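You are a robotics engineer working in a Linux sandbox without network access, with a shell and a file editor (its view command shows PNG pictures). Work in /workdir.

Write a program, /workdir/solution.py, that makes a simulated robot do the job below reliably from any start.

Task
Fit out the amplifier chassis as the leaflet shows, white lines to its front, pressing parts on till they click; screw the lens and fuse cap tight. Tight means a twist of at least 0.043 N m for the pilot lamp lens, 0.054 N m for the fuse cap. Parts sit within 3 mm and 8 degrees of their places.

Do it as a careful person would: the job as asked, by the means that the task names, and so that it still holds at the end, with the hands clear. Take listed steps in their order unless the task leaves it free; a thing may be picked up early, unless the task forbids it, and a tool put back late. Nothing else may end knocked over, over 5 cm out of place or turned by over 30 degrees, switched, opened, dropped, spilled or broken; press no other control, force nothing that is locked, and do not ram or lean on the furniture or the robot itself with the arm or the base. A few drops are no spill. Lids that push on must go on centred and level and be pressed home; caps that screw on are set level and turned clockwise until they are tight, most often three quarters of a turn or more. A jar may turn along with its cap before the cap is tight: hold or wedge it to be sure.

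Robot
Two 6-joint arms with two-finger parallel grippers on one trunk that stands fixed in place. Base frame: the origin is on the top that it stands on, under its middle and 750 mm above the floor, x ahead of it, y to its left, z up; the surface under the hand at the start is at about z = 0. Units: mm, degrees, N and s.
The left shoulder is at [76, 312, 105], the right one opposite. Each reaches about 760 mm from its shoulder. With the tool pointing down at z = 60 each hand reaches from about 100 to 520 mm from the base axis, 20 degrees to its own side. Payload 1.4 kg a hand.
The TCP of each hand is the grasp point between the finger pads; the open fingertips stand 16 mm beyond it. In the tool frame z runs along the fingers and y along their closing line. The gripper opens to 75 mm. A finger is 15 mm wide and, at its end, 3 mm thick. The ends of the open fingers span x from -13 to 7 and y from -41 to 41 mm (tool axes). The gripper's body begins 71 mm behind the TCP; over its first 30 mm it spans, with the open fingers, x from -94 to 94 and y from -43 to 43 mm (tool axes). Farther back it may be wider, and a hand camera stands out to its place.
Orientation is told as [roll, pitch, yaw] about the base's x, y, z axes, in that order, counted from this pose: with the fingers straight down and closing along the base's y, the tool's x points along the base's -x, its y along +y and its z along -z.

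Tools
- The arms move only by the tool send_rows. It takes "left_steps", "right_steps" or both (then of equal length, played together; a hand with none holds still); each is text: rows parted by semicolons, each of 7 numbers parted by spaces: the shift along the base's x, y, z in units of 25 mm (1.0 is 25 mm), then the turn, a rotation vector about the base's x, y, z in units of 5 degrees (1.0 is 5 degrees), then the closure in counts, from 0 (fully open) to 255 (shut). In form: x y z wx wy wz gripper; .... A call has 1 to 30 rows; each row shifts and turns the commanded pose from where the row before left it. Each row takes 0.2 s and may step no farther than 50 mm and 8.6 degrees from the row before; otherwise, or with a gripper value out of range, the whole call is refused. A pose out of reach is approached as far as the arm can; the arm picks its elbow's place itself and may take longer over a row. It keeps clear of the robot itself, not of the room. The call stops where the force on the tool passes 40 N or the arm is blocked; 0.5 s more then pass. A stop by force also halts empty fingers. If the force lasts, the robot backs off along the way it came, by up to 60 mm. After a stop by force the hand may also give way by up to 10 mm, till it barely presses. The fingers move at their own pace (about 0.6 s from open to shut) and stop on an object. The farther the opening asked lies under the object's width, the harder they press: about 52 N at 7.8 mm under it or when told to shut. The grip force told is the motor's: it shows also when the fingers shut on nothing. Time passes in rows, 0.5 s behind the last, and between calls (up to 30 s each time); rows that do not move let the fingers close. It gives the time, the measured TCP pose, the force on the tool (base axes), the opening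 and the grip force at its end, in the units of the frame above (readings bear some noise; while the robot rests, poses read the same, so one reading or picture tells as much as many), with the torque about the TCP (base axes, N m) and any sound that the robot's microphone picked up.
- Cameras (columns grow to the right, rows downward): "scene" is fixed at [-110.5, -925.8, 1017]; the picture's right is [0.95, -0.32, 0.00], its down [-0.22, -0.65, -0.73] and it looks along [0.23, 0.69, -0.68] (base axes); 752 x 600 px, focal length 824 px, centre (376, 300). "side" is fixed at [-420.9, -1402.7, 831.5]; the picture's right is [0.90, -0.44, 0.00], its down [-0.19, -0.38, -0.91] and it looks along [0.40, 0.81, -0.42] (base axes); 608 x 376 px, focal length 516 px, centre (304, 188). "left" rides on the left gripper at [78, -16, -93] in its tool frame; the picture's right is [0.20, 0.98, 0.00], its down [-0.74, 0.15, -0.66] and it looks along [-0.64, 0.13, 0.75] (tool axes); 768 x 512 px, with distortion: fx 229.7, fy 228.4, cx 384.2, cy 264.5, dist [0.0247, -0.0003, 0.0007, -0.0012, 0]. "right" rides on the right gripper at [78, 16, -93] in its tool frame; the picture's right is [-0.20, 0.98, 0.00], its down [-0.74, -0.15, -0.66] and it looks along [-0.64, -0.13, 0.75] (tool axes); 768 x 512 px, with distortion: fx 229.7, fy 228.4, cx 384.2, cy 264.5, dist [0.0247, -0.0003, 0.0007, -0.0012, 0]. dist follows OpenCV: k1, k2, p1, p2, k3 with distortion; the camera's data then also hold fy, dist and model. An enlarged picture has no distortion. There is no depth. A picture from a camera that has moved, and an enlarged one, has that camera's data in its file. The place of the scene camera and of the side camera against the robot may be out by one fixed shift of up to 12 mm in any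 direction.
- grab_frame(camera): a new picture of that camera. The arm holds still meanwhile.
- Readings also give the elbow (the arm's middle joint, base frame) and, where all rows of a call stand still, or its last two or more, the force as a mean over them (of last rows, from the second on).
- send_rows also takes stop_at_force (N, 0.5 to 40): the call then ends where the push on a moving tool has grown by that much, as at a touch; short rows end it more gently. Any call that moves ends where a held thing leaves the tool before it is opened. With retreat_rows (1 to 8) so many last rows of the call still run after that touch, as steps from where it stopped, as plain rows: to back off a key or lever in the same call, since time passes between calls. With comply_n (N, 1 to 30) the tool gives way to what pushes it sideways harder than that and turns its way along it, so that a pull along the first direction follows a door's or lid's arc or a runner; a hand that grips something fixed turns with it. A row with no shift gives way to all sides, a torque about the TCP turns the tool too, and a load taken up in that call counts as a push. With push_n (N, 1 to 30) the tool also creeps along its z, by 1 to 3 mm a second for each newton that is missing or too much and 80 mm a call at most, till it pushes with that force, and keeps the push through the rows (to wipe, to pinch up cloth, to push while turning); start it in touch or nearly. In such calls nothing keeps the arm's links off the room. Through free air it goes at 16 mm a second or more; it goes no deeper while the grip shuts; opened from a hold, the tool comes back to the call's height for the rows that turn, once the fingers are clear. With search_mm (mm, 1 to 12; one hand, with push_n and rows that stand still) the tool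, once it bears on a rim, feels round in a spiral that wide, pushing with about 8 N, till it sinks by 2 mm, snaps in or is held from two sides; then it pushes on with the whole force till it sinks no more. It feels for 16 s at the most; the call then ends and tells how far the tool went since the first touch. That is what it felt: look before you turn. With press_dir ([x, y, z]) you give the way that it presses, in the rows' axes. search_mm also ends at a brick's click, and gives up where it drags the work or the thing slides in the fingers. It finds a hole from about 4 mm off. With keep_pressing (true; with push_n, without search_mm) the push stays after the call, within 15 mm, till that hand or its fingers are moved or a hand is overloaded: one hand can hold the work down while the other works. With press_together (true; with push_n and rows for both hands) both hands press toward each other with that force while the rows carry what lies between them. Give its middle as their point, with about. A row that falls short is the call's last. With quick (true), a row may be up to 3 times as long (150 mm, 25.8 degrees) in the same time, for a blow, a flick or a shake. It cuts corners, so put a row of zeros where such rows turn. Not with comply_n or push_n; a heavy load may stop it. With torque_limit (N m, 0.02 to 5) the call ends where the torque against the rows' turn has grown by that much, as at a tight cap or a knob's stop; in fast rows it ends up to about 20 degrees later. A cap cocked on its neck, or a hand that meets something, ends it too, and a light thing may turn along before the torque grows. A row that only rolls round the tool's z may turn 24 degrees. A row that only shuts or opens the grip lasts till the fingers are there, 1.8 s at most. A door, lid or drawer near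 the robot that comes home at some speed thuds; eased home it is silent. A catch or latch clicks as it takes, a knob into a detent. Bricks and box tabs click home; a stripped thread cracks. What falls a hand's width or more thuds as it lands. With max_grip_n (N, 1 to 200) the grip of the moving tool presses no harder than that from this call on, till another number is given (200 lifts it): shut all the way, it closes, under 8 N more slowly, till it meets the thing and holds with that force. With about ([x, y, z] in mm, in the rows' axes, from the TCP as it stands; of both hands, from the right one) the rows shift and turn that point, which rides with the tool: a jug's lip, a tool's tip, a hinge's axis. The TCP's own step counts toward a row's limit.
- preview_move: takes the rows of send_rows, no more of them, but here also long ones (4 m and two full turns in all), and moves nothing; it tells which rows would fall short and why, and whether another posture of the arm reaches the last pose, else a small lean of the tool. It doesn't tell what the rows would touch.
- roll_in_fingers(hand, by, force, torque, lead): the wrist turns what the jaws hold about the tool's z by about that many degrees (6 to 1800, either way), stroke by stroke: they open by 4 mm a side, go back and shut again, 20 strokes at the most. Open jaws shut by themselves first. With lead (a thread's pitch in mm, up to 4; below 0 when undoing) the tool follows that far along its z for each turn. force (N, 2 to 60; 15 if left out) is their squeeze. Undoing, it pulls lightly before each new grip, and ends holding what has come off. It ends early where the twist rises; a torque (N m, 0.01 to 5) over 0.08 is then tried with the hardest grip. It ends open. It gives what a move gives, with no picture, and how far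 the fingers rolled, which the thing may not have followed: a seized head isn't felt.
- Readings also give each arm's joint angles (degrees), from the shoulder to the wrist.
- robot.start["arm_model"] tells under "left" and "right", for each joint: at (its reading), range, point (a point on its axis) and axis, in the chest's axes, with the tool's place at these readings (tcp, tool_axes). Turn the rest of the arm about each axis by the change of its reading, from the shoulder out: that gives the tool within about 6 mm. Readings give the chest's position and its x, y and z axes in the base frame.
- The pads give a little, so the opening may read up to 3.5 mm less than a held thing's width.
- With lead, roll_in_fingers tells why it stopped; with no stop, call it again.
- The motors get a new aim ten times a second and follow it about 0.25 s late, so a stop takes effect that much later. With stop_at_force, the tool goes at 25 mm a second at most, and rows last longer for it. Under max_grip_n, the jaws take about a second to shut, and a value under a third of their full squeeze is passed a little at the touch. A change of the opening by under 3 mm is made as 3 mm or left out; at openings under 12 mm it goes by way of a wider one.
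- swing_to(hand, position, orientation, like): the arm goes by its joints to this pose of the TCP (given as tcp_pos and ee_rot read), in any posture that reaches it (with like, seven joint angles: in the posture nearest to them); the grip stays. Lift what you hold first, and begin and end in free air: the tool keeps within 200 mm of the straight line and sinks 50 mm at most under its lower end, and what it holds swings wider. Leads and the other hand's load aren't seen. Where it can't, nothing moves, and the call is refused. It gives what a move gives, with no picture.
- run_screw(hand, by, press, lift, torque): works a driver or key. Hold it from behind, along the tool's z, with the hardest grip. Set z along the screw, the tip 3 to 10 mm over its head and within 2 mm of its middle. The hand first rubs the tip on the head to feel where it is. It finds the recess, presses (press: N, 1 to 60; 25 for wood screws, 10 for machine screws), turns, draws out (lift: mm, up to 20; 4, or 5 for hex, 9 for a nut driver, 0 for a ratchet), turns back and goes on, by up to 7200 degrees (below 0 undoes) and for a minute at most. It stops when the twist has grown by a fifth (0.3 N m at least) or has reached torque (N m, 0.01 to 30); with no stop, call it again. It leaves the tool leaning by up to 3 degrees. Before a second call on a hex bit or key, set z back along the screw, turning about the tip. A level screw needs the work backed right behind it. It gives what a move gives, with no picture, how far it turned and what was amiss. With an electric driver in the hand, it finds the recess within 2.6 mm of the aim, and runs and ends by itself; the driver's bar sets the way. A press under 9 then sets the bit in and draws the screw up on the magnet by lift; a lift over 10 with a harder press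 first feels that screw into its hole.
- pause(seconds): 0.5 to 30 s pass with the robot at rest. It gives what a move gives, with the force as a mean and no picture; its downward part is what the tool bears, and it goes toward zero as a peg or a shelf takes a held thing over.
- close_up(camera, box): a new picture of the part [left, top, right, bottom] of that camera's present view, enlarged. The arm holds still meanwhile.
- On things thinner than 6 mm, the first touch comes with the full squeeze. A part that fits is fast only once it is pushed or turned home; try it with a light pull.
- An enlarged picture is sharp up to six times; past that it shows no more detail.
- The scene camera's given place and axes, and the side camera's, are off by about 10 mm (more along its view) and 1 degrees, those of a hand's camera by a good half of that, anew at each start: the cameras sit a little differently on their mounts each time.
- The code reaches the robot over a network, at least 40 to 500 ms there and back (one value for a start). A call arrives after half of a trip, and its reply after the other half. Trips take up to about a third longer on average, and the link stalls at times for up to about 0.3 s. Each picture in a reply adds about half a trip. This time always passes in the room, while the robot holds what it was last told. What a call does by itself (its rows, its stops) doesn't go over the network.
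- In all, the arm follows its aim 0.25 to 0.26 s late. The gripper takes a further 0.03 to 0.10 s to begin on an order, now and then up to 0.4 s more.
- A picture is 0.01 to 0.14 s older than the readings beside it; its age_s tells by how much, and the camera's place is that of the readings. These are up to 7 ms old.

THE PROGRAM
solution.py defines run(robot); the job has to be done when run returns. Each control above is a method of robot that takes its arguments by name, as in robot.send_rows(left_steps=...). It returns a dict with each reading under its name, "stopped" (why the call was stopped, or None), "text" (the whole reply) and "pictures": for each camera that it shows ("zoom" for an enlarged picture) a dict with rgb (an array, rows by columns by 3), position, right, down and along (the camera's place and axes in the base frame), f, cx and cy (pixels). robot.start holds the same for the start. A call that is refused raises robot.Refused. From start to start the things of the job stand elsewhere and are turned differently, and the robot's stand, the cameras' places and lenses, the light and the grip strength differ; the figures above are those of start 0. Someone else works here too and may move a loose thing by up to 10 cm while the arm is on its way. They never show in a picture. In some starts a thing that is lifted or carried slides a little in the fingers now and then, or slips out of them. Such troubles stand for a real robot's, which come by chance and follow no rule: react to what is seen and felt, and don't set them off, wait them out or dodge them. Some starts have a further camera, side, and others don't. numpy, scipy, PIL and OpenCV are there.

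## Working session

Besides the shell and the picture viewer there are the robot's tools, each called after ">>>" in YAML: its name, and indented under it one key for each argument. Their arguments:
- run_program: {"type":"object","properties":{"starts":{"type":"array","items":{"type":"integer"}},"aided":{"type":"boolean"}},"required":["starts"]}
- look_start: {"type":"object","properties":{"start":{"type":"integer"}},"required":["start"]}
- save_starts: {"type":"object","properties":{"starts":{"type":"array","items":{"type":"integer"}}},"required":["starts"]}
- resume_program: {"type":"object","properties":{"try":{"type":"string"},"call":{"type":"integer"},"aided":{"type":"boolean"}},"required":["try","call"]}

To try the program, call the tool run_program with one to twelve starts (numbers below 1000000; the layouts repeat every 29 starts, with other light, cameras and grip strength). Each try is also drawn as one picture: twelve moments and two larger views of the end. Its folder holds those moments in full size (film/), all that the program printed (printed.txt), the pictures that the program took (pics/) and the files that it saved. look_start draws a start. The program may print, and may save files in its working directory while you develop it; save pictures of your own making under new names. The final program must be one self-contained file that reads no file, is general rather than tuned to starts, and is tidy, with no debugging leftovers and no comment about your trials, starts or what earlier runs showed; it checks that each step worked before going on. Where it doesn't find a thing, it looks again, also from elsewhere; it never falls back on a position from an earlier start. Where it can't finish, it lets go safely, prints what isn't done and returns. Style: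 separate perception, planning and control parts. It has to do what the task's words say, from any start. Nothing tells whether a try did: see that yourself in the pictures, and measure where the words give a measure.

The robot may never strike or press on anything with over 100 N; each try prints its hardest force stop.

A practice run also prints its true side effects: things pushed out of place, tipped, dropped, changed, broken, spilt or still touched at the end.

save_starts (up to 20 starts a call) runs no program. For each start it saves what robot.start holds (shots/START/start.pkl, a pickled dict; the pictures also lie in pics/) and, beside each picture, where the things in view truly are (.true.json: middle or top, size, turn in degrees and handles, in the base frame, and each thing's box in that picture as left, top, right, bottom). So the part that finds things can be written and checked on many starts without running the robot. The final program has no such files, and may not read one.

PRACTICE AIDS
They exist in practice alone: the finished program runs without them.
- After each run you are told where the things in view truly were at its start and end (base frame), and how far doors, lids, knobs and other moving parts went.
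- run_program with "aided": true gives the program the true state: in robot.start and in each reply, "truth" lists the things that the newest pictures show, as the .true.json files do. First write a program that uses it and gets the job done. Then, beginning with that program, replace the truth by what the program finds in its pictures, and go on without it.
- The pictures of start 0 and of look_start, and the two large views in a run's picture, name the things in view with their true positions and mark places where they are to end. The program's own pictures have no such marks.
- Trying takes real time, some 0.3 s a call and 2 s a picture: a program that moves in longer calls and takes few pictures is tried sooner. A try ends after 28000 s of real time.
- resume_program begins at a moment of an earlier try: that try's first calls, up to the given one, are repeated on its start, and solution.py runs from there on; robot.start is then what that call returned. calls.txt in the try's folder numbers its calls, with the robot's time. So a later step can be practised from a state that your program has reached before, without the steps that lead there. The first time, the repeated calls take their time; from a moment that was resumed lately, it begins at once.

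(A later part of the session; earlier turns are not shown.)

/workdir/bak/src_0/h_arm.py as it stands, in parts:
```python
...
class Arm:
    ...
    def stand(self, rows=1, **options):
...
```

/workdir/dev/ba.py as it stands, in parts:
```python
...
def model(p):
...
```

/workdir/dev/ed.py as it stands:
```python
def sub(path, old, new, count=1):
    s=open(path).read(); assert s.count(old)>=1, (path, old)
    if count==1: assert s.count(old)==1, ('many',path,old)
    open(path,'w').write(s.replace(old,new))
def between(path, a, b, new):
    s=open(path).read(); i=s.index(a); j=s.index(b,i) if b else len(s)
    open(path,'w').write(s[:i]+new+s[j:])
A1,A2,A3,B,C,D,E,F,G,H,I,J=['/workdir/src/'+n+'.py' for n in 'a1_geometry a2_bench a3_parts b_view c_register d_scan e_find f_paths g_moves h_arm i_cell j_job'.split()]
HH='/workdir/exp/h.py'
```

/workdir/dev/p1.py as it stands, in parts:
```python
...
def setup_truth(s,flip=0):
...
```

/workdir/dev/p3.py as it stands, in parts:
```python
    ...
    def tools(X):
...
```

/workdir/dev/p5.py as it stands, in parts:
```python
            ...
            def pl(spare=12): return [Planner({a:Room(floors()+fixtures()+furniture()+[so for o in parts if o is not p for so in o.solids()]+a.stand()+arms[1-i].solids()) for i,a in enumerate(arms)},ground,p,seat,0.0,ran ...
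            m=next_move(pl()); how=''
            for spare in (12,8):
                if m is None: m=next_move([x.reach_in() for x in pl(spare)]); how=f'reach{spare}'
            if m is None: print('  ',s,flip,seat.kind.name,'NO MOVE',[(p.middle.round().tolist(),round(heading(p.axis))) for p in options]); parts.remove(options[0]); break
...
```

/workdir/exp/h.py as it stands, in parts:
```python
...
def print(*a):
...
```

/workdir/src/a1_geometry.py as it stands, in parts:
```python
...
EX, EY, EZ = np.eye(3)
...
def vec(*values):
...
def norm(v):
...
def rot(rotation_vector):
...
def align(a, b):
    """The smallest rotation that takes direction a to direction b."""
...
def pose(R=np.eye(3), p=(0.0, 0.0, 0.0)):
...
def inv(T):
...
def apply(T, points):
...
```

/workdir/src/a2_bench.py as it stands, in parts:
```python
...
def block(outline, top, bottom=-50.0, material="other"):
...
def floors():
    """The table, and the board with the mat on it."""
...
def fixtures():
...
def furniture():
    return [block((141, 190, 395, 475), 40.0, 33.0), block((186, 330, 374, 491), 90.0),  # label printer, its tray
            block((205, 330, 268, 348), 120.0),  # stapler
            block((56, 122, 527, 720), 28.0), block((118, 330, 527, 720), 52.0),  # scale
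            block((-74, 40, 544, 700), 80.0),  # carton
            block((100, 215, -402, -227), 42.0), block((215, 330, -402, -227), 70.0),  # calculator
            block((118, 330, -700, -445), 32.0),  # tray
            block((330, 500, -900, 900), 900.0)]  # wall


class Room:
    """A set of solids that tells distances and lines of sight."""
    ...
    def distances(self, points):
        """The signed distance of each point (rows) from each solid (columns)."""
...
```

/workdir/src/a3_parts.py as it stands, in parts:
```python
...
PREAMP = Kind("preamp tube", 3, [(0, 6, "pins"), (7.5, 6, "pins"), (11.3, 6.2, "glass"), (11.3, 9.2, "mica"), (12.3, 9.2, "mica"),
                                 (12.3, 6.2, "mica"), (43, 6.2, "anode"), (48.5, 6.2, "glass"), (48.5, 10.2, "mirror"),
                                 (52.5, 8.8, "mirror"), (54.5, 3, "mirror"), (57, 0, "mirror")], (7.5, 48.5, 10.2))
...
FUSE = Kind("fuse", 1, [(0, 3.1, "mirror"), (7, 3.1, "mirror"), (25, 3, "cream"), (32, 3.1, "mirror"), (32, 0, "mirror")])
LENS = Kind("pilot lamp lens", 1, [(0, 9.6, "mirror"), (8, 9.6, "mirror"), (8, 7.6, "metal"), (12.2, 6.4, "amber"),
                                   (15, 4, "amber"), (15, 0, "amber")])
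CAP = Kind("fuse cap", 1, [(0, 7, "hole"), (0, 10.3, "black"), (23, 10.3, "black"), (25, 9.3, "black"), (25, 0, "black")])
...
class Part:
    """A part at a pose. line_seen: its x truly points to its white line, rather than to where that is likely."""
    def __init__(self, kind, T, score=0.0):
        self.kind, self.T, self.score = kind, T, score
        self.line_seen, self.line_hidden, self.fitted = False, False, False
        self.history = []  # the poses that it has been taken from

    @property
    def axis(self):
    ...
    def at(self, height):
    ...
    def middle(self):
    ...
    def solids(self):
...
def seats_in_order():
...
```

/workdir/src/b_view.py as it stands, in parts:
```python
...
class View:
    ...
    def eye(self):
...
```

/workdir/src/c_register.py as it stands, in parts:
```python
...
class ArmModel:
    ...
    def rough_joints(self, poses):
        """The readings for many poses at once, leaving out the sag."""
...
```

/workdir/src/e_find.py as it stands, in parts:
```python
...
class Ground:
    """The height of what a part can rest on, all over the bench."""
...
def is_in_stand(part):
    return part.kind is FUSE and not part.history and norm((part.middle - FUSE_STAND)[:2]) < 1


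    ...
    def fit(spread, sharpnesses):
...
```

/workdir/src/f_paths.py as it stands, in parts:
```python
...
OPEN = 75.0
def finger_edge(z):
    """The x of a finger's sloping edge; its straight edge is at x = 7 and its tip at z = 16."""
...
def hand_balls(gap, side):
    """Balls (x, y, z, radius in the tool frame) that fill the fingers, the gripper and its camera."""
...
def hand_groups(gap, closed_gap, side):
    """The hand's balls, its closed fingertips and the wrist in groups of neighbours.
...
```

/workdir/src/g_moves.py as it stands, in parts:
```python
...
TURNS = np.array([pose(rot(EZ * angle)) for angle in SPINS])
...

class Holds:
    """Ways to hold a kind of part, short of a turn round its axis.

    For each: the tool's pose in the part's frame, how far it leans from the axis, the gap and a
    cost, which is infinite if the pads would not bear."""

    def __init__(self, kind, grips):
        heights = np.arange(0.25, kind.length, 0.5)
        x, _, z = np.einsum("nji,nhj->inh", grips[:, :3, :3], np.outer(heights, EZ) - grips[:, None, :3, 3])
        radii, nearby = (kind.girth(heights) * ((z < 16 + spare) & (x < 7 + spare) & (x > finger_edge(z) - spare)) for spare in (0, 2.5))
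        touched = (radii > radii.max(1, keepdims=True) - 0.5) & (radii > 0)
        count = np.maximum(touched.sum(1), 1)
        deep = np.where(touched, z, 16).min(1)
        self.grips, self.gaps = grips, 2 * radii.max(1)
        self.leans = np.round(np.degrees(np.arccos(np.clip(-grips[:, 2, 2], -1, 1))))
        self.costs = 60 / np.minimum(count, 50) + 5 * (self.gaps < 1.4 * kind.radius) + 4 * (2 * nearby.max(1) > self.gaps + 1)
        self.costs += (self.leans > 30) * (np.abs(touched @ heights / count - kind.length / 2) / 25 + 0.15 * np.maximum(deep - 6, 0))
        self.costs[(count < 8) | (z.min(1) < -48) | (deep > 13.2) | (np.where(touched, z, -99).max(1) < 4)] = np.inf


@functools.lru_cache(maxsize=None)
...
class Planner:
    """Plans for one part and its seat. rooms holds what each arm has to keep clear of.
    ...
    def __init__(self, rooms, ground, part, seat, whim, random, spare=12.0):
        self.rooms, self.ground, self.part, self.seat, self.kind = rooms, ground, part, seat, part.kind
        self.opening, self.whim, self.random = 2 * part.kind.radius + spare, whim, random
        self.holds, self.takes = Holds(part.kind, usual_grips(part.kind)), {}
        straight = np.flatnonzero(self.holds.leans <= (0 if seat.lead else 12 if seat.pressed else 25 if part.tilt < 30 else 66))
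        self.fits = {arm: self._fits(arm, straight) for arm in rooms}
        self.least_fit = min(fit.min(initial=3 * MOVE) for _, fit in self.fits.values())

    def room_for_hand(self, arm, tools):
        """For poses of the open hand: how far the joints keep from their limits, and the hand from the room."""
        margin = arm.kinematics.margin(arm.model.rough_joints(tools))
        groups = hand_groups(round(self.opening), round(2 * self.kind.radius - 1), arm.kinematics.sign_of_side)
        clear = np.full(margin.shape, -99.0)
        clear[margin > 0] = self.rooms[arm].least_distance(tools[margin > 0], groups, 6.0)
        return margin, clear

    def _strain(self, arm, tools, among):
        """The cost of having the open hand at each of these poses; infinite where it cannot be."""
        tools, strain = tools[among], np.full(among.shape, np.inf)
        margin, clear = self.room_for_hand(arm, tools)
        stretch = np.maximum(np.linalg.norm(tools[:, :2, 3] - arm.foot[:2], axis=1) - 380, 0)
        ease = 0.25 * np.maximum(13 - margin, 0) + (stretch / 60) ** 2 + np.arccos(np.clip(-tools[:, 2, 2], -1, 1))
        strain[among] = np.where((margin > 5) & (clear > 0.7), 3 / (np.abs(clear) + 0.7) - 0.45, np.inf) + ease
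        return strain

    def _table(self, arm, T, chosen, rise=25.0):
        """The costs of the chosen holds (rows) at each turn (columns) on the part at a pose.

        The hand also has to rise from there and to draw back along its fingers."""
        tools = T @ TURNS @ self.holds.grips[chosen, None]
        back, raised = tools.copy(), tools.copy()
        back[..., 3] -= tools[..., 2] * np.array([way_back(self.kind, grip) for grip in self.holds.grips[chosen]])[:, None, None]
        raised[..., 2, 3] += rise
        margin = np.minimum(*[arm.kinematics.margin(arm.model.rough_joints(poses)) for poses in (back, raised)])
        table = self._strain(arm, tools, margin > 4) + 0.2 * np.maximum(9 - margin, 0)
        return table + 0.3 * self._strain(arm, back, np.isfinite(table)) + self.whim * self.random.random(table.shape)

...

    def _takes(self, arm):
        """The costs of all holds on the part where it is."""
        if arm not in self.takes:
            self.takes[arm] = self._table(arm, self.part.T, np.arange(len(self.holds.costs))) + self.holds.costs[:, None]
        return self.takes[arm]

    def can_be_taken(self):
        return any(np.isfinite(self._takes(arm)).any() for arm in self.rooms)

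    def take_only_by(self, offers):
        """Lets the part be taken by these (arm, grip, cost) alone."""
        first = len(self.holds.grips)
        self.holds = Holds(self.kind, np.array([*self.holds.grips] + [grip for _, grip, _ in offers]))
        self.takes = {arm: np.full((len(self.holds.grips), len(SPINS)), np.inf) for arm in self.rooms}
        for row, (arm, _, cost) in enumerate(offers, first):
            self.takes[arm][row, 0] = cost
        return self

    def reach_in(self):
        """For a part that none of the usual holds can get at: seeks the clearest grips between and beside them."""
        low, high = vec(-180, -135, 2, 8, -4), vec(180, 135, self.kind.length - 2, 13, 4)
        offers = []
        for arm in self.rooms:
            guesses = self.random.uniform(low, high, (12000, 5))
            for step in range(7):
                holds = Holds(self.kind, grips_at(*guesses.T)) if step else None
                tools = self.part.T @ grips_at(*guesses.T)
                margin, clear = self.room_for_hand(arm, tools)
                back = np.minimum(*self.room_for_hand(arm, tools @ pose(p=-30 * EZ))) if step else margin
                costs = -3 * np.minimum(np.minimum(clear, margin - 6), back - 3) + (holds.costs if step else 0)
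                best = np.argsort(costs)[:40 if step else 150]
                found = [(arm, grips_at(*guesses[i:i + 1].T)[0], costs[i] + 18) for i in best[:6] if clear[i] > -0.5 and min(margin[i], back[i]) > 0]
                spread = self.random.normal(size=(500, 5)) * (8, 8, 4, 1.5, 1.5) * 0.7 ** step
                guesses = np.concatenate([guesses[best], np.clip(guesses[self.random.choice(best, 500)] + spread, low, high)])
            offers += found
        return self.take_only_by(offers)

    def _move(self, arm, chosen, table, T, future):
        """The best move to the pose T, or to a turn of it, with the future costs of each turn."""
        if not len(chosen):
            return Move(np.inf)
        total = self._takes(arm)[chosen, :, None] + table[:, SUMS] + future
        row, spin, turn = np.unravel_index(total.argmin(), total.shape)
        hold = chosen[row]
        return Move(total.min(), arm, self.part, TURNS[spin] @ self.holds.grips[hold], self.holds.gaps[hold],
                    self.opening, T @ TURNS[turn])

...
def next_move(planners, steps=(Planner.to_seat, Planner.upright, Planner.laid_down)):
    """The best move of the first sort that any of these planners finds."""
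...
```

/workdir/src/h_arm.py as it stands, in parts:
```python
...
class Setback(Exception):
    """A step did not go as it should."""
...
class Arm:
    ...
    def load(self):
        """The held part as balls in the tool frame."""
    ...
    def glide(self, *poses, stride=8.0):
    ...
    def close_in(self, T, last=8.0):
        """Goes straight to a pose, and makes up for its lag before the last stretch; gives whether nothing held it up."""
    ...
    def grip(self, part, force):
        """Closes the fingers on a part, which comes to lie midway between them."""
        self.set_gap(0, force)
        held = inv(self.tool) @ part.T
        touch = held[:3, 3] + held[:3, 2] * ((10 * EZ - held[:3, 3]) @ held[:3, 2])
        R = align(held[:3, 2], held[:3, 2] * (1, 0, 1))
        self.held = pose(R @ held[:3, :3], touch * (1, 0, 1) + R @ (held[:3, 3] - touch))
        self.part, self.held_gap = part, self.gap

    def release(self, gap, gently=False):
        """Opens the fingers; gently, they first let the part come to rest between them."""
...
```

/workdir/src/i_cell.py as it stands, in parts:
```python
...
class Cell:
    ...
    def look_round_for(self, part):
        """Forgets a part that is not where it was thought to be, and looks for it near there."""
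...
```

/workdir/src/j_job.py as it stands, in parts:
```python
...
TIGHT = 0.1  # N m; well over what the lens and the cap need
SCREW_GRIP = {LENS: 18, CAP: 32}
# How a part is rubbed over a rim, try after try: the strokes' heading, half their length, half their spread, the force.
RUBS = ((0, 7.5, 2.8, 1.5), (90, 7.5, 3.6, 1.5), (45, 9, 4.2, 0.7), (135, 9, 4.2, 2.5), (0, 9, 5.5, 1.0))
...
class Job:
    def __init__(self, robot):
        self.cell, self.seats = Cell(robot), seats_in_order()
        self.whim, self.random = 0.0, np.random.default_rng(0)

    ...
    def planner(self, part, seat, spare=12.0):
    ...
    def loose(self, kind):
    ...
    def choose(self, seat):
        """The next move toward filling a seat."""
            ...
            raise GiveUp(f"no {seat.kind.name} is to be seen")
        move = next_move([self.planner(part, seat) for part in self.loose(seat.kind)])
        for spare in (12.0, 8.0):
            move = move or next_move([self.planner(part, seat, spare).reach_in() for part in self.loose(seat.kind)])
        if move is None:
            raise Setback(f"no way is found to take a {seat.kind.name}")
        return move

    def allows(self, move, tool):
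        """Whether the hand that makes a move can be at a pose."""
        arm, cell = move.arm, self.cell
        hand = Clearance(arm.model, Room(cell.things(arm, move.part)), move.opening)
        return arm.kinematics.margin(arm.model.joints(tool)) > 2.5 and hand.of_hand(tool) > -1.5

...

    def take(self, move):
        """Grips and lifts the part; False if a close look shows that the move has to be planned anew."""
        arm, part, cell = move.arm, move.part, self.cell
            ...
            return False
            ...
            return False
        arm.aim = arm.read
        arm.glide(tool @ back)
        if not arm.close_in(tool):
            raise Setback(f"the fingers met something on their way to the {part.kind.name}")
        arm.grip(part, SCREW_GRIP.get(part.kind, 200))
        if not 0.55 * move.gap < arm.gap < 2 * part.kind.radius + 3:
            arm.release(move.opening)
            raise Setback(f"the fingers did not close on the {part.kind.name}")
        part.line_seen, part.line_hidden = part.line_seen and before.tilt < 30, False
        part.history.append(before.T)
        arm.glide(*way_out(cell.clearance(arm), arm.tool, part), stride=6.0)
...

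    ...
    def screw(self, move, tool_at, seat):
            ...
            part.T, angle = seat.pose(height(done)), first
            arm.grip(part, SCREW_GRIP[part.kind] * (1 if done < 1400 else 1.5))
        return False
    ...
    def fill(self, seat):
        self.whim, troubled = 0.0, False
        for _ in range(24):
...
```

View /workdir/v/t66.png

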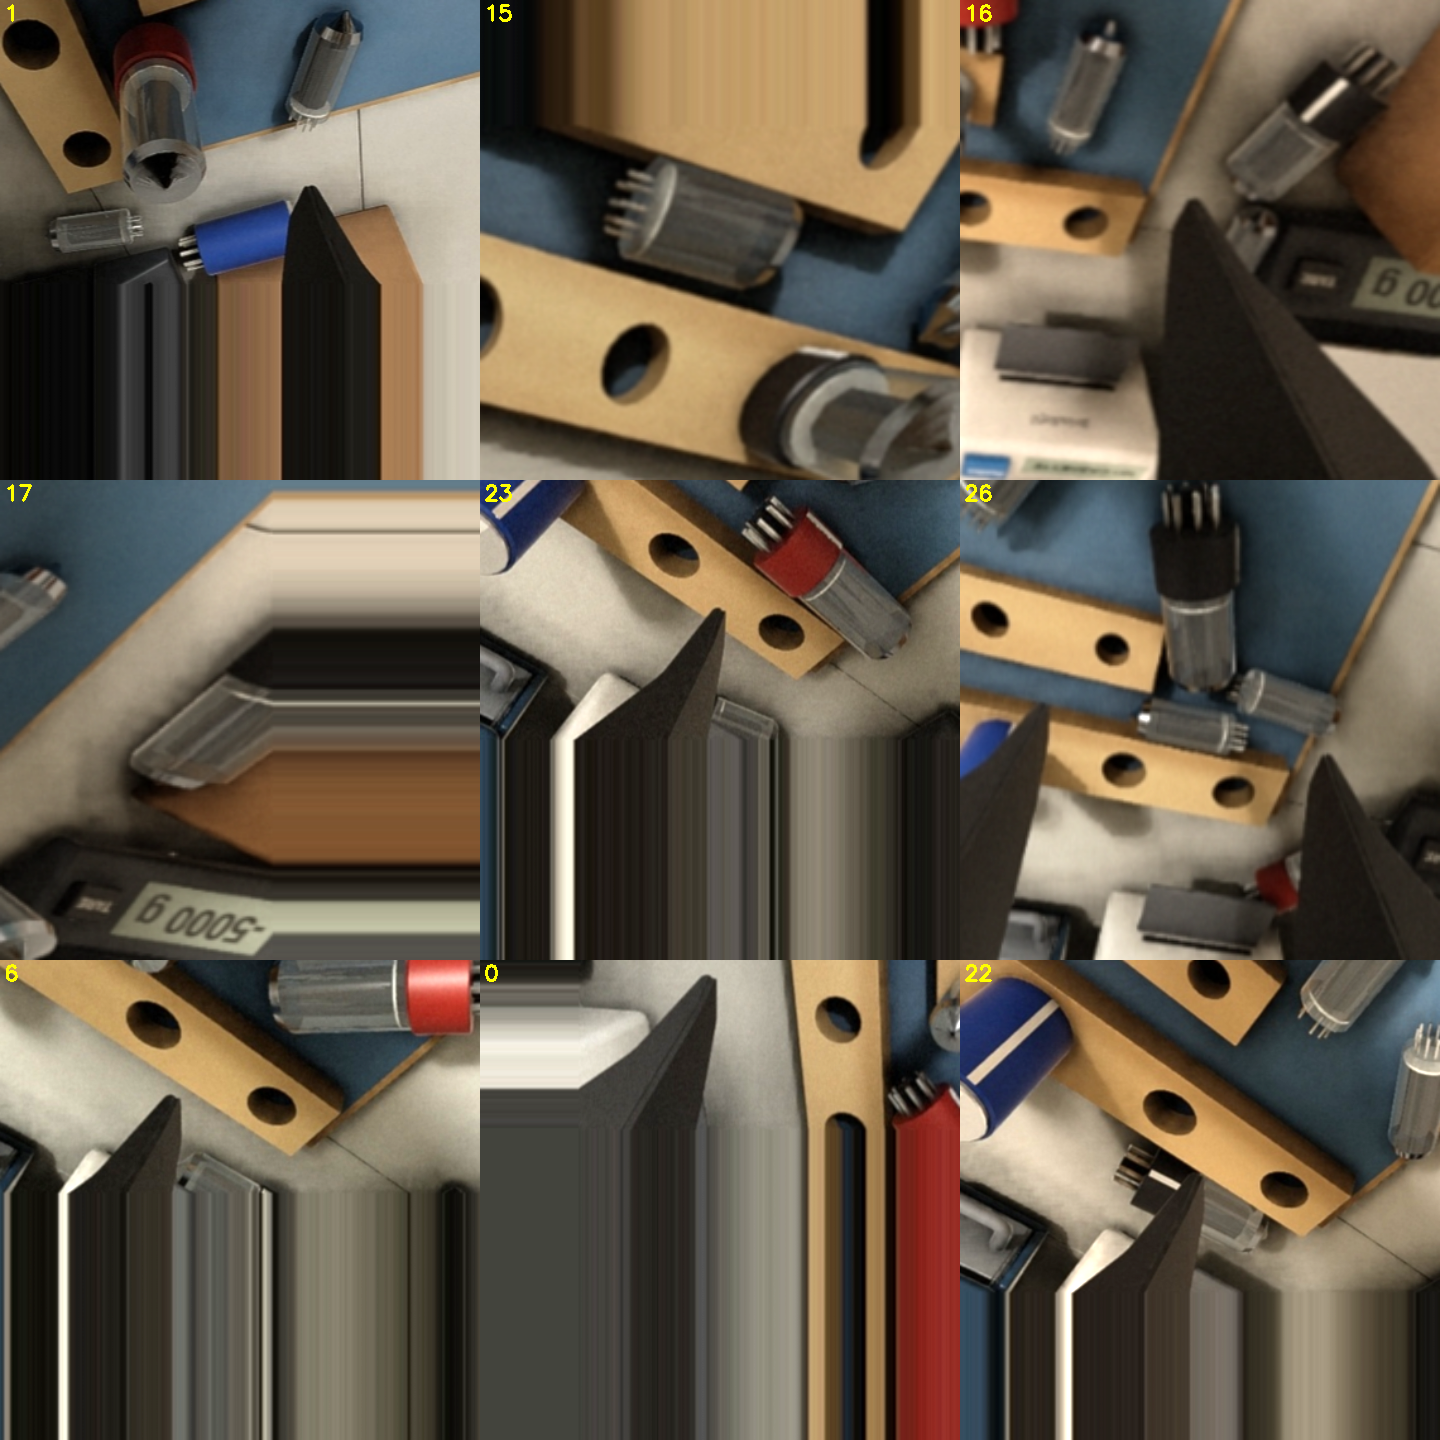

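```bash
cd /workdir; cat > /tmp/e2.py <<'EOF'
exec(open('/workdir/dev/ed.py').read())
# end grips
sub(G,'''    For each: the tool's pose in the part's frame, how far it leans from the axis, the gap and a
    cost, which is infinite if the pads would not bear."""''','''    For each: the tool's pose in the part's frame, how far it leans from the axis, the gap, the width
    that the fingers have to pass, and a cost, which is infinite if the pads would not bear."""''')
sub(G,'''        self.grips, self.gaps = grips, 2 * radii.max(1)
''','''        endwise = np.abs(grips[:, 2, 1]) > 0.7
        self.grips, self.gaps = grips, np.where(endwise, kind.length, 2 * radii.max(1))
        self.widths = np.where(endwise, kind.length, 2 * kind.radius)
''')
sub(G,"self.opening, self.whim, self.random = 2 * part.kind.radius + spare, whim, random","self.spare, self.whim, self.random = spare, whim, random")
sub(G,'''    def room_for_hand(self, arm, tools):''','''    def room_for_hand(self, arm, tools, width):''')
sub(G,"hand_groups(round(self.opening), round(2 * self.kind.radius - 1), arm","hand_groups(round(width + self.spare), round(width - 1), arm")
sub(G,"def _strain(self, arm, tools, among):","def _strain(self, arm, tools, width, among):")
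sub(G,"        margin, clear = self.room_for_hand(arm, tools)\n        stretch","        margin, clear = self.room_for_hand(arm, tools, width)\n        stretch")
sub(G,'''        tools = T @ TURNS @ self.holds.grips[chosen, None]
''','''        tools, width = T @ TURNS @ self.holds.grips[chosen, None], self.holds.widths[chosen].max(initial=0)
''')
sub(G,"self._strain(arm, tools, margin > 4)","self._strain(arm, tools, width, margin > 4)")
sub(G,"self._strain(arm, back, np.isfinite(table))","self._strain(arm, back, width, np.isfinite(table))")
between(G,"    def _takes(self, arm):","    def take_only_by(",'''    def _misgivings(self, arm, tools):
        """The cost of poses that are like those in which an arm has failed to get the part."""
        costs = np.zeros(tools.shape[:-2])
        for T in [T for name, T in self.part.failures if name == arm.name]:
            apart = np.linalg.norm(tools[..., :3, 3] - T[:3, 3], axis=-1) / 30
            turned_away = np.linalg.norm(tools[..., :3, :3] - T[:3, :3], axis=(-2, -1))
            costs += 5 * np.exp(-apart ** 2 - turned_away ** 2)
        return costs

    def _take_table(self, arm, chosen):
        return self._table(arm, self.part.T, chosen) + self._misgivings(arm, self.part.T @ TURNS @ self.holds.grips[chosen, None])

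    def _takes(self, arm):
        """The costs of all holds on the part where it is."""
        if arm not in self.takes:
            self.takes[arm] = self._take_table(arm, np.arange(len(self.holds.costs))) + self.holds.costs[:, None]
        return self.takes[arm]

''')
sub(G,'''    def reach_in(self):''','''    def by_the_ends(self):
        """For a part that lies in a gap or against something: grips from end to end, by which it can be laid elsewhere."""
        grips = [pose(rot(way * EX), self.kind.length / 2 * EZ) @ pose(p=(aside, 0, -deep))
                 for way in (90, -90) for aside in (-1, 1, 3) for deep in (9, 12)]
        self.take_only_by([(arm, grip, np.inf) for arm in list(self.rooms)[:1] for grip in grips])
        rows = np.arange(len(self.holds.grips))[-len(grips):]
        for arm in self.rooms if self.kind.length + self.spare <= OPEN else ():
            self.takes[arm][rows] = self._take_table(arm, rows) + 4 + 0.2 * np.abs([grip[0, 3] - 1 for grip in grips])[:, None]
        return self

    def reach_in(self):''')
sub(G,"        offers = []\n        for arm in self.rooms:\n            guesses","        offers, width = [], 2 * self.kind.radius\n        for arm in self.rooms:\n            guesses")
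sub(G,"margin, clear = self.room_for_hand(arm, tools)\n                back = np.minimum(*self.room_for_hand(arm, tools @ pose(p=-30 * EZ))) if step else margin\n                costs = -3 * np.minimum(np.minimum(clear, margin - 6), back - 3) + (holds.costs if step else 0)",
"margin, clear = self.room_for_hand(arm, tools, width)\n                back = np.minimum(*self.room_for_hand(arm, tools @ pose(p=-30 * EZ), width)) if step else margin\n                costs = -3 * np.minimum(np.minimum(clear, margin - 6), back - 3) + (holds.costs if step else 0)\n                costs += self._misgivings(arm, tools)")
sub(G,"                    self.opening, T @ TURNS[turn])","                    self.holds.widths[hold] + self.spare, T @ TURNS[turn])")
sub(A3,"        self.history = []  # the poses that it has been taken from\n","        self.history = []  # the poses that it has been taken from\n        self.failures = []  # each arm's name and pose that have failed to get it\n")
sub(E,"part.kind is FUSE and not part.history and norm","part.kind is FUSE and not part.history and len(part.failures) < 3 and norm")
between(H,"        held = inv(self.tool) @ part.T\n","        self.part, self.held_gap = part, self.gap",'''        held = Part(part.kind, inv(self.tool) @ part.T)
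        if abs(held.axis[1]) > 0.7:
            touch, R = held.middle, align(held.axis, held.axis * EY)
        else:
            touch, R = held.at((10 * EZ - held.at(0)) @ held.axis), align(held.axis, held.axis * (1, 0, 1))
        self.held = pose(R @ held.T[:3, :3], touch * (1, 0, 1) + R @ (held.at(0) - touch))
''')
between(J,"        move = next_move([self.planner(part, seat) for part in self.loose(seat.kind)])","    def allows(",'''        move = next_move([self.planner(part, seat) for part in self.loose(seat.kind)])
        for spare, way in itertools.product((12.0, 7.0), (Planner.by_the_ends, Planner.reach_in)):
            move = move or next_move([way(self.planner(part, seat, spare)) for part in self.loose(seat.kind)])
        if move is None:
            self.stumped += 1
            for part in self.loose(seat.kind):
                self.cell.look_round_for(part)
            raise (Setback if self.stumped < 4 else GiveUp)(f"no way is found to take a {seat.kind.name}")
        return move

''')
sub(J,"self.whim, self.random = 0.0, np.random.default_rng(0)","self.whim, self.stumped, self.random = 0.0, 0, np.random.default_rng(0)")
sub(J,"        self.whim, troubled = 0.0, False","        self.whim, self.stumped, troubled = 0.0, 0, False")
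between(J,"        arm.aim = arm.read\n        arm.glide(tool @ back)","        part.line_seen, part.line_hidden = part.line_seen and",'''        arm.aim = arm.read
        try:
            arm.glide(tool @ back)
            if not arm.close_in(tool):
                raise Setback(f"the fingers met something on their way to the {part.kind.name}")
            self.grip(move)
        except Setback:
            part.failures.append((arm.name, tool))
            raise
''')
sub(J,'''    def take(self, move):''','''    def grip(self, move, harder=1.0):
        arm, kind = move.arm, move.part.kind
        endwise = move.gap == kind.length
        arm.grip(move.part, harder * (END_GRIP if endwise else SCREW_GRIP.get(kind, FULL_GRIP)))
        if not (0.85 if endwise else 0.55) * move.gap < arm.gap < max(move.gap, 2 * kind.radius) + 3:
            arm.release(move.opening)
            raise Setback(f"the fingers did not close on the {kind.name}")

    def take(self, move):''')
sub(J,"SCREW_GRIP = {LENS: 18, CAP: 32}\n","SCREW_GRIP, END_GRIP, FULL_GRIP = {LENS: 18, CAP: 32}, 20, 200  # N\n")
sub(J,"            arm.grip(part, SCREW_GRIP[part.kind] * (1 if done < 1400 else 1.5))","            self.grip(move, 1 if done < 1400 else 1.5)")
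sub(J,"        arm.grip(part, SCREW_GRIP.get(part.kind, 200))\n\n    def fit(","        self.grip(move)\n\n    def fit(")
sub('/workdir/dev/p5.py',"""            for spare in (12,8):
                if m is None: m=next_move([x.reach_in() for x in pl(spare)]); how=f'reach{spare}'""","""            for spare,way in itertools.product((12,7),(Planner.by_the_ends,Planner.reach_in)):
                if m is None: m=next_move([way(x) for x in pl(spare)]); how=f'{way.__name__}{spare}'""")
EOF
python /tmp/e2.py; grep -n "^EX\|^EY\|EX, EY" src/a1_geometry.py; (timeout 560 python dev/p5.py 1,9,26 7 > /tmp/p5a.txt 2>&1 &) ; timeout 560 python dev/p5.py 15,16,17 7 > /tmp/p5b.txt 2>&1; sleep 25; cat /tmp/p5a.txt /tmp/p5b.txt
```

```text
15:EX, EY, EZ = np.eye(3)
   1 0 capacitor reach_in12 [ 18. 528.  16.] 3 gap 32 cost 64 lean 93
1 moves 15 cpu 30
   1 1 capacitor reach_in7 [ 18. 528.  16.] -177 gap 32 cost 63 lean 84
1 moves 13 cpu 25
   9 0 preamp tube reach_in12 [122. 219.  10.] 51 gap 20 cost 50 lean 91
9 moves 18 cpu 40
   9 1 preamp tube reach_in12 [122. 219.  10.] -129 gap 20 cost 51 lean 89
9 moves 15 cpu 21
   26 0 preamp tube by_the_ends12 [ 41. 393.  19.] 92 gap 57 cost 42 lean 90
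26 moves 15 cpu 10
   26 1 preamp tube by_the_ends12 [ 41. 393.  19.] -88 gap 57 cost 44 lean 90
26 moves 15 cpu 8
   15 0 preamp tube by_the_ends12 [ 37. 314.  19.] 91 gap 57 cost 43 lean 90
15 moves 17 cpu 20
   15 1 preamp tube by_the_ends12 [ 37. 314.  19.] -89 gap 57 cost 61 lean 90
15 moves 17 cpu 22
   16 0 preamp tube NO MOVE [([87.0, 519.0, 10.0], -177)]
16 moves 10 cpu 17
   16 1 preamp tube NO MOVE [([87.0, 519.0, 10.0], 3)]
16 moves 11 cpu 16
   17 0 power tube reach_in12 [-12. 527.  15.] -168 gap 28 cost 37 lean 56
17 moves 13 cpu 17
   17 1 power tube reach_in12 [-12. 527.  15.] 12 gap 32 cost 59 lean 110
17 moves 15 cpu 25
```

```bash
cd /workdir; cat > /tmp/e3.py <<'EOF'
exec(open('/workdir/dev/ed.py').read())
sub(G,'''class Holds:''','''def end_grips_at(spin, lean, height, deep, aside):
    """Like grips_at, but the fingers close along the axis, one way round or the other by the sign of lean."""
    grips = np.tile(np.eye(4), (len(spin), 1, 1))
    grips[:, :3, :3] = Rotation.from_euler("ZX", np.column_stack([spin, np.where(lean > 0, 90, -90)]), degrees=True).as_matrix()
    grips[:, :3, 3] = np.outer(height, EZ) + np.einsum("nij,nj->ni", grips[:, :3, :3], np.column_stack([1 + aside, 0 * deep, -deep]))
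    return grips


class Holds:''')
sub(G,'''np.where(touched, z, -99).max(1) < 4)] = np.inf
''','''np.where(touched, z, -99).max(1) < 4)] = np.inf
        self.costs[endwise] = 20 / np.maximum(np.min([7 - x, x - finger_edge(z), 16 - z], 0)[endwise, 0], 0.1)
''')
between(G,"    def by_the_ends(self):","    def _move(",'''    def reach_in(self, endwise):
        """For a part that none of the usual holds can get at: seeks the clearest grips between and beside them,
        or those from end to end."""
        length = self.kind.length
        grips_for, width, heights = (end_grips_at, length, [length / 2] * 2) if endwise else (grips_at, 2 * self.kind.radius, (2, length - 2))
        low, high = vec(-180, -135, heights[0], 8, -4), vec(180, 135, heights[1], 13, 4)
        offers = []
        for arm in self.rooms if width + self.spare <= OPEN else ():
            guesses = self.random.uniform(low, high, (1500 if endwise else 12000, 5))
            for step in range(7):
                grips = grips_for(*guesses.T)
                tools = self.part.T @ grips
                margin, clear = self.room_for_hand(arm, tools, width)
                back = np.minimum(*self.room_for_hand(arm, tools @ pose(p=-30 * EZ), width)) if step else margin
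                costs = -3 * np.minimum(np.minimum(clear, margin - 6), back - 3) + self._misgivings(arm, tools)
                costs += Holds(self.kind, grips).costs if step else 0
                best = np.argsort(costs)[:40 if step else 150]
                found = [(arm, grips[i], costs[i] + 18) for i in best[:6] if clear[i] > -0.5 and min(margin[i], back[i]) > 0]
                spread = self.random.normal(size=(500, 5)) * (8, 8, 4, 1.5, 1.5) * 0.7 ** step
                guesses = np.concatenate([guesses[best], np.clip(guesses[self.random.choice(best, 500)] + spread, low, high)])
            offers += found
        return self.take_only_by(offers)

''')
sub(G,'''    def _take_table(self, arm, chosen):
        return self._table(arm, self.part.T, chosen) + self._misgivings(arm, self.part.T @ TURNS @ self.holds.grips[chosen, None])

''','')
sub(G,"            self.takes[arm] = self._take_table(arm, np.arange(len(self.holds.costs))) + self.holds.costs[:, None]","            table = self._table(arm, self.part.T, np.arange(len(self.holds.costs))) + self.holds.costs[:, None]\n            self.takes[arm] = table + self._misgivings(arm, self.part.T @ TURNS @ self.holds.grips[:, None])")
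between(G,"    def can_be_taken(self):","    def take_only_by(","")
sub(J,'''        for spare, way in itertools.product((12.0, 7.0), (Planner.by_the_ends, Planner.reach_in)):
            move = move or next_move([way(self.planner(part, seat, spare)) for part in self.loose(seat.kind)])
''','''        for spare in (12.0, 7.0):
            move = move or next_move([self.planner(part, seat, spare).reach_in(endwise) for part in self.loose(seat.kind) for endwise in (False, True)])
''')
sub('/workdir/dev/p5.py',"""            for spare,way in itertools.product((12,7),(Planner.by_the_ends,Planner.reach_in)):
                if m is None: m=next_move([way(x) for x in pl(spare)]); how=f'{way.__name__}{spare}'""","""            for spare in (12,7):
                if m is None: m=next_move([x.reach_in(e) for e in (0,1) for x in pl(spare)]); how=f'reach{spare}'""")
sub(A2,"block((56, 122, 527, 720), 28.0), block((118, 330, 527, 720), 52.0)","block((56, 122, 529, 720), 28.0), block((118, 330, 529, 720), 52.0)")
EOF
python /tmp/e3.py; grep -n "can_be_taken" src/*.py; (timeout 560 python dev/p5.py 1,9,26 7 > /tmp/p5a.txt 2>&1 &) ; timeout 560 python dev/p5.py 15,16,17 7 > /tmp/p5b.txt 2>&1; sleep 25; cat /tmp/p5a.txt /tmp/p5b.txt; grep -h -i '"name"' shots/16/pics/000_scene.true.json | head -5; python - <<'EOF'
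import json,glob
for s in (16,1,15,23):
    names={}
    for f in glob.glob(f'/workdir/shots/{s}/pics/*.true.json'):
        for t in json.load(open(f))['things']: names[t['name']]={k:v for k,v in t.items() if k not in('box','name')}
    print(s,{k:v for k,v in names.items() if not k.startswith(('power','rect','filter','preamp','tube sh','mains','pilot','fuse','ampl'))})
EOF
```

```text
Traceback (most recent call last):
  File "/workdir/dev/p5.py", line 14, in <module>
    for spare,way in itertools.product((12,7),(Planner.by_the_ends,Planner.reach_in)):
                                               ^^^^^^^^^^^^^^^^^^^
AttributeError: type object 'Planner' has no attribute 'by_the_ends'
Traceback (most recent call last):
  File "/workdir/dev/p5.py", line 14, in <module>
    for spare,way in itertools.product((12,7),(Planner.by_the_ends,Planner.reach_in)):
                                               ^^^^^^^^^^^^^^^^^^^
AttributeError: type object 'Planner' has no attribute 'by_the_ends'
{"time_s": 0.0, "things": [{"name": "mains fuse", "centre": [217.0, 347.0, 25.0], "size": [6.0, 6.0, 32.0], "yaw": -90.0, "tilt": 0, "foot_top_z": [9.0, 41.0]}, {"name": "power tube", "centre": [269.0, 608.0, 16.0], "size": [32.0, 32.0, 77.0], "yaw": -111.0, "tilt": 93, "foot_top_z": [-9.0, 40.0], "box": [426, 137, 458, 153]}, {"name": "power tube", "centre": [331.0, 351.0, 51.0], "size": [32.0, 32.0, 77.0], "yaw": -120.0, "tilt": 0, "foot_top_z": [12.0, 89.0], "box": [458, 175, 475, 204]}, {"name": "rectifier tube", "centre": [207.0, 454.0, 25.0], "size": [32.0, 32.0, 87.0], "yaw": -88.0, "tilt": 92, "foot_top_z": [2.0, 47.0], "box": [391, 166, 431, 181]}, {"name": "filter capacitor", "centre": [331.0, 409.0, 46.0], "size": [32.0, 32.0, 68.0], "yaw": -110.0, "tilt": 0, "foot_top_z":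 [12.0, 80.0], "box": [459, 162, 476, 191]}, {"name": "preamp tube", "centre": [270.0, 452.0, 42.0], "size": [20.0, 20.0, 56.0], "yaw": -90.0, "tilt": 0, "foot_top_z": [14.0, 70.0], "box": [434, 157, 445, 179]}, {"name": "preamp tube", "centre": [346.0, 619.0, 10.0], "size": [20.0, 20.0, 56.0], "yaw": -87.0, "tilt": 90, "foot_top_z": [-2.0, 22.0], "box": [463, 141, 487, 151]}, {"name": "preamp tube", "centre": [264.0, 507.0, 19.0], "size": [20.0, 20.0, 56.0], "yaw": 83.0, "tilt": 90, "foot_top_z": [9.0, 30.0], "box": [425, 159, 450, 170]}, {"name": "tube shield", "centre": [339.0, -235.0, 41.0], "size": [26.0, 25.0, 63.0], "yaw": -90.0, "tilt": 0, "foot_top_z": [9.0, 72.0], "box": [448, 414, 470, 456]}, {"name": "tube shield", "centre": [277.0, -241.0, 21.0], "size": [26.0, 25.0, 63.0], "yaw": -86.0, "tilt": 90, "foot_top_z": [9.0, 34.0], "box": [389, 432, 436, 453]}, {"name": "tube shield", "centre": [215.0, -231.0, 21.0], "size": [26.0, 25.0, 63.0], "yaw": 127.0, "tilt": 90, "foot_top_z": [9.0, 34.0], "box": [346, 414, 393, 450]}, {"name": "pilot lamp lens", "centre": [339.0, -184.0, 17.0], "size": [19.0, 18.0, 15.0], "yaw": -90.0, "tilt": 0, "foot_top_z": [9.0, 24.0], "box": [452, 409, 465, 416]}, {"name": "amplifier knob", "centre": [225.0, -139.0, 18.0], "size": [24.0, 23.0, 18.0], "yaw": -153.0, "tilt": 0, "foot_top_z": [9.0, 27.0], "box": [377, 375, 393, 393]}, {"name": "amplifier knob", "centre": [276.0, -195.0, 18.0], "size": [24.0, 23.0, 18.0], "yaw": -125.0, "tilt": 0, "foot_top_z": [9.0, 27.0], "box": [406, 408, 423, 427]}, {"name": "amplifier knob", "centre": [276.0, -295.0, 18.0], "size": [24.0, 23.0, 18.0], "yaw": -51.0, "tilt": 0, "foot_top_z": [9.0, 27.0], "box": [399, 469, 417, 490]}, {"name": "amplifier knob", "centre": [228.0, -291.0, 18.0], "size": [24.0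, 23.0, 18.0], "yaw": 1.0, "tilt": 0, "foot_top_z": [9.0, 27.0], "box": [364, 462, 382, 483]}]}
16 {}
1 {}
15 {}
23 {}Traceback (most recent call last):
  File "/tmp/e3.py", line 44, in <module>
    between(G,"    def can_be_taken(self):","    def take_only_by(","")
    ~~~~~~~^^^^^^^^^^^^^^^^^^^^^^^^^^^^^^^^^^^^^^^^^^^^^^^^^^^^^^^^^^^^
  File "<string>", line 6, in between
ValueError: substring not found
```

```bash
cd /workdir; python - <<'EOF'
s=open('/tmp/e3.py').read(); i=s.index("sub(J,'''        for spare, way")
exec("exec(open('/workdir/dev/ed.py').read())\n"+s[i:])
EOF
(timeout 560 python dev/p5.py 1,9,26 7 > /tmp/p5a.txt 2>&1 &) ; timeout 560 python dev/p5.py 15,16,17 7 > /tmp/p5b.txt 2>&1; sleep 25; cat /tmp/p5a.txt /tmp/p5b.txt
```

```text
   1 0 capacitor reach12 [ 18. 528.  16.] 3 gap 32 cost 65 lean 93
1 moves 15 cpu 34
   1 1 capacitor reach7 [ 18. 528.  16.] -177 gap 32 cost 63 lean 88
1 moves 13 cpu 26
   9 0 preamp tube reach12 [122. 219.  10.] 51 gap 20 cost 51 lean 91
9 moves 18 cpu 43
   9 1 preamp tube reach12 [122. 219.  10.] -129 gap 20 cost 51 lean 90
9 moves 15 cpu 23
   26 0 preamp tube reach12 [ 41. 393.  19.] 92 gap 57 cost 51 lean 90
26 moves 15 cpu 12
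   26 1 preamp tube reach12 [ 41. 393.  19.] -88 gap 57 cost 53 lean 90
26 moves 15 cpu 11
   15 0 preamp tube reach12 [ 37. 314.  19.] 91 gap 57 cost 52 lean 90
15 moves 17 cpu 28
   15 1 preamp tube reach12 [ 37. 314.  19.] -89 gap 57 cost 70 lean 90
15 moves 17 cpu 28
   16 0 preamp tube NO MOVE [([87.0, 519.0, 10.0], -177)]
16 moves 10 cpu 18
   16 1 preamp tube NO MOVE [([87.0, 519.0, 10.0], 3)]
16 moves 11 cpu 19
   17 0 power tube reach12 [-12. 527.  15.] -168 gap 28 cost 37 lean 59
17 moves 13 cpu 15
   17 1 power tube reach12 [-12. 527.  15.] 12 gap 32 cost 59 lean 116
17 moves 15 cpu 23
```

```bash
cd /workdir; cat > dev/p6.py <<'EOF'
import sys
sys.argv=['x']
exec(open('/workdir/dev/p1.py').read().split("if __name__")[0])
ground=Ground(); random=np.random.default_rng(0)
arms,parts=setup_truth(16,0); seat=seats_in_order()[4]
p=[q for q in parts if q.kind is PREAMP and q.middle[1]>500][0]
rooms={a:Room(floors()+fixtures()+furniture()+a.stand()+arms[1-i].solids()) for i,a in enumerate(arms)}
pl=Planner(rooms,ground,p,seat,0.0,random,12); arm=arms[0]
for flip in (1,-1):
  for spin in range(-180,180,10):
    g=np.array([(spin,flip,28.5,d,a) for d in (8,10,12,13) for a in (-4,-2,0,2,4)],float); G=end_grips_at(*g.T); tools=p.T@G
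    m,c=pl.room_for_hand(arm,tools,57); k=np.argmax(c)
    if tools[0,2,2]<-0.2: 
        b=hand_balls(69,1); D=rooms[arm].distances(apply(tools[k],b[:,:3]))-b[:,3:]; i,j=np.unravel_index(D.argmin(),D.shape)
        print(flip,spin,'z',tools[0,:3,2],'x',tools[0,:3,0],'margin %.0f clear %.1f'%(m[k],c[k]),g[k,3:],arm.model.rough_joints(tools[k:k+1])[0].round(),b[i].round(),j)
EOF
timeout 200 python dev/p6.py
```

```text
1 20 z [-0.05  0.94 -0.34] x [ 0.02 -0.34 -0.94] margin 31 clear -36.9 [10.  2.] [ 30.  22. 132. -25. -57. -34.] [  88.  -16. -103.   20.] 0
1 30 z [-0.05  0.86 -0.5 ] x [ 0.03 -0.5  -0.87] margin 39 clear -29.4 [13. -4.] [ 33.  19. 124.  -3. -49. -41.] [  88.  -16. -103.   20.] 0
1 40 z [-0.04  0.76 -0.64] x [ 0.03 -0.64 -0.77] margin 48 clear -5.3 [13. -4.] [ 36.  19. 116.  12. -40. -45.] [ -7. -36.  16.   2.] 28
1 50 z [-0.03  0.64 -0.77] x [ 0.04 -0.76 -0.64] margin 57 clear -1.2 [13.  4.] [ 39.  21. 109.  24. -31. -47.] [-31. -39. -11.   4.] 28
1 60 z [-0.03  0.5  -0.87] x [ 0.05 -0.86 -0.5 ] margin 53 clear -7.2 [13.  4.] [ 42.  25. 100.  35. -23. -47.] [-31. -39. -11.   4.] 28
1 70 z [-0.02  0.34 -0.94] x [ 0.05 -0.94 -0.34] margin 41 clear -11.2 [10. -4.] [ 46.  31.  88.  47. -14. -45.] [-25. -39. -11.   4.] 28
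1 80 z [-0.01  0.17 -0.98] x [ 0.05 -0.98 -0.17] margin 29 clear -11.1 [13. -4.] [ 49.  38.  76.  59.  -7. -43.] [-20. -39. -11.   4.] 28
1 90 z [-0.  0. -1.] x [ 0.05 -1.   -0.  ] margin 19 clear -15.5 [10.  4.] [ 51.  45.  66.  69.  -0. -42.] [-23. -40. -20.   5.] 28
1 100 z [ 0.01 -0.17 -0.98] x [ 0.05 -0.98  0.17] margin 5 clear -16.0 [8. 4.] [ 54.  56.  49.  83.   6. -39.] [-30. -41. -30.   6.] 28
1 110 z [ 0.02 -0.34 -0.94] x [ 0.05 -0.94  0.34] margin -99 clear -99.0 [ 8. -4.] [ 56.  nan  nan  nan  12. -35.] [-68. -45. -53.  11.] 28
1 120 z [ 0.03 -0.5  -0.87] x [ 0.05 -0.86  0.5 ] margin -99 clear -99.0 [ 8. -4.] [ 58.  nan  nan  nan  17. -31.] [-83. -48. -77.  12.] 28
1 130 z [ 0.03 -0.64 -0.77] x [ 0.04 -0.76  0.64] margin -99 clear -99.0 [ 8. -4.] [ 59.  nan  nan  nan  21. -27.] [-64. -48. -77.  12.] 28
1 140 z [ 0.04 -0.76 -0.64] x [ 0.03 -0.64  0.77] margin -99 clear -99.0 [ 8. -4.] [ 60.  nan  nan  nan  25. -23.] [-83. -10. -77.  12.] 27
1 150 z [ 0.05 -0.86 -0.5 ] x [ 0.03 -0.5   0.87] margin -99 clear -99.0 [ 8. -4.] [ 61.  nan  nan  nan  28. -18.] [-64. -10. -77.  12.] 27
1 160 z [ 0.05 -0.94 -0.34] x [ 0.02 -0.34  0.94] margin -99 clear -99.0 [ 8. -4.] [ 61.  nan  nan  nan  30. -12.] [ -44.    0. -105.   31.] 27
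-1 -160 z [-0.05  0.94 -0.34] x [-0.02  0.34  0.94] margin -22 clear -99.0 [ 8. -4.] [ 25.  38. 134. -39. -60. 140.] [-64. -48. -77.  12.] 1
-1 -150 z [-0.05  0.86 -0.5 ] x [-0.03  0.5   0.87] margin -12 clear -99.0 [ 8. -4.] [ 26.  31. 131. -16. -53. 130.] [-83. -48. -77.  12.] 1
-1 -140 z [-0.04  0.76 -0.64] x [-0.03  0.64  0.77] margin -8 clear -99.0 [ 8. -4.] [ 28.  26. 127.   1. -44. 126.] [-84. -45. -53.  11.] 1
-1 -130 z [-0.03  0.64 -0.77] x [-0.04  0.76  0.64] margin -6 clear -99.0 [ 8. -4.] [ 30.  23. 122.  14. -35. 124.] [-84. -45. -53.  11.] 1
-1 -120 z [-0.03  0.5  -0.87] x [-0.05  0.86  0.5 ] margin -6 clear -99.0 [ 8. -4.] [ 33.  22. 115.  26. -26. 124.] [-83.  48. -77.  12.] 24
-1 -110 z [-0.02  0.34 -0.94] x [-0.05  0.94  0.34] margin -7 clear -99.0 [ 8. -4.] [ 36.  23. 108.  37. -17. 125.] [-84.  45. -53.  11.] 24
-1 -100 z [-0.01  0.17 -0.98] x [-0.05  0.98  0.17] margin -9 clear -99.0 [ 8. -4.] [ 40.  26.  99.  48.  -8. 127.] [-7. 36. 16.  2.] 0
-1 -90 z [-0. -0. -1.] x [-0.05  1.   -0.  ] margin -12 clear -99.0 [ 8. -4.] [ 43.  31.  90.  59.   0. 130.] [ 5. 36. 16.  2.] 0
-1 -80 z [ 0.01 -0.17 -0.98] x [-0.05  0.98 -0.17] margin -16 clear -99.0 [ 8. -4.] [ 46.  37.  78.  71.   7. 134.] [  0.  41. -30.   6.] 28
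-1 -70 z [ 0.02 -0.34 -0.94] x [-0.05  0.94 -0.34] margin -20 clear -99.0 [ 8. -4.] [ 49.  46.  65.  85.  14. 138.] [  0.  41. -30.   6.] 28
-1 -60 z [ 0.03 -0.5  -0.87] x [-0.05  0.86 -0.5 ] margin -25 clear -99.0 [ 8. -4.] [ 52.  57.  47. 100.  19. 143.] [  0.  41. -30.   6.] 28
-1 -50 z [ 0.03 -0.64 -0.77] x [-0.04  0.76 -0.64] margin -99 clear -99.0 [ 8. -4.] [ 54.  nan  nan  nan  24. 149.] [  0.  41. -30.   6.] 28
-1 -40 z [ 0.04 -0.76 -0.64] x [-0.03  0.64 -0.77] margin -99 clear -99.0 [ 8. -4.] [ 56.  nan  nan  nan  27. 154.] [  88.  -16. -103.   20.] 27
-1 -30 z [ 0.05 -0.86 -0.5 ] x [-0.03  0.5  -0.87] margin -99 clear -99.0 [ 8. -4.] [ 58.  nan  nan  nan  30. 161.] [  88.  -16. -103.   20.] 0
-1 -20 z [ 0.05 -0.94 -0.34] x [-0.02  0.34 -0.94] margin -99 clear -99.0 [ 8. -4.] [ 59.  nan  nan  nan  32. 167.] [  88.  -16. -103.   20.] 0
```

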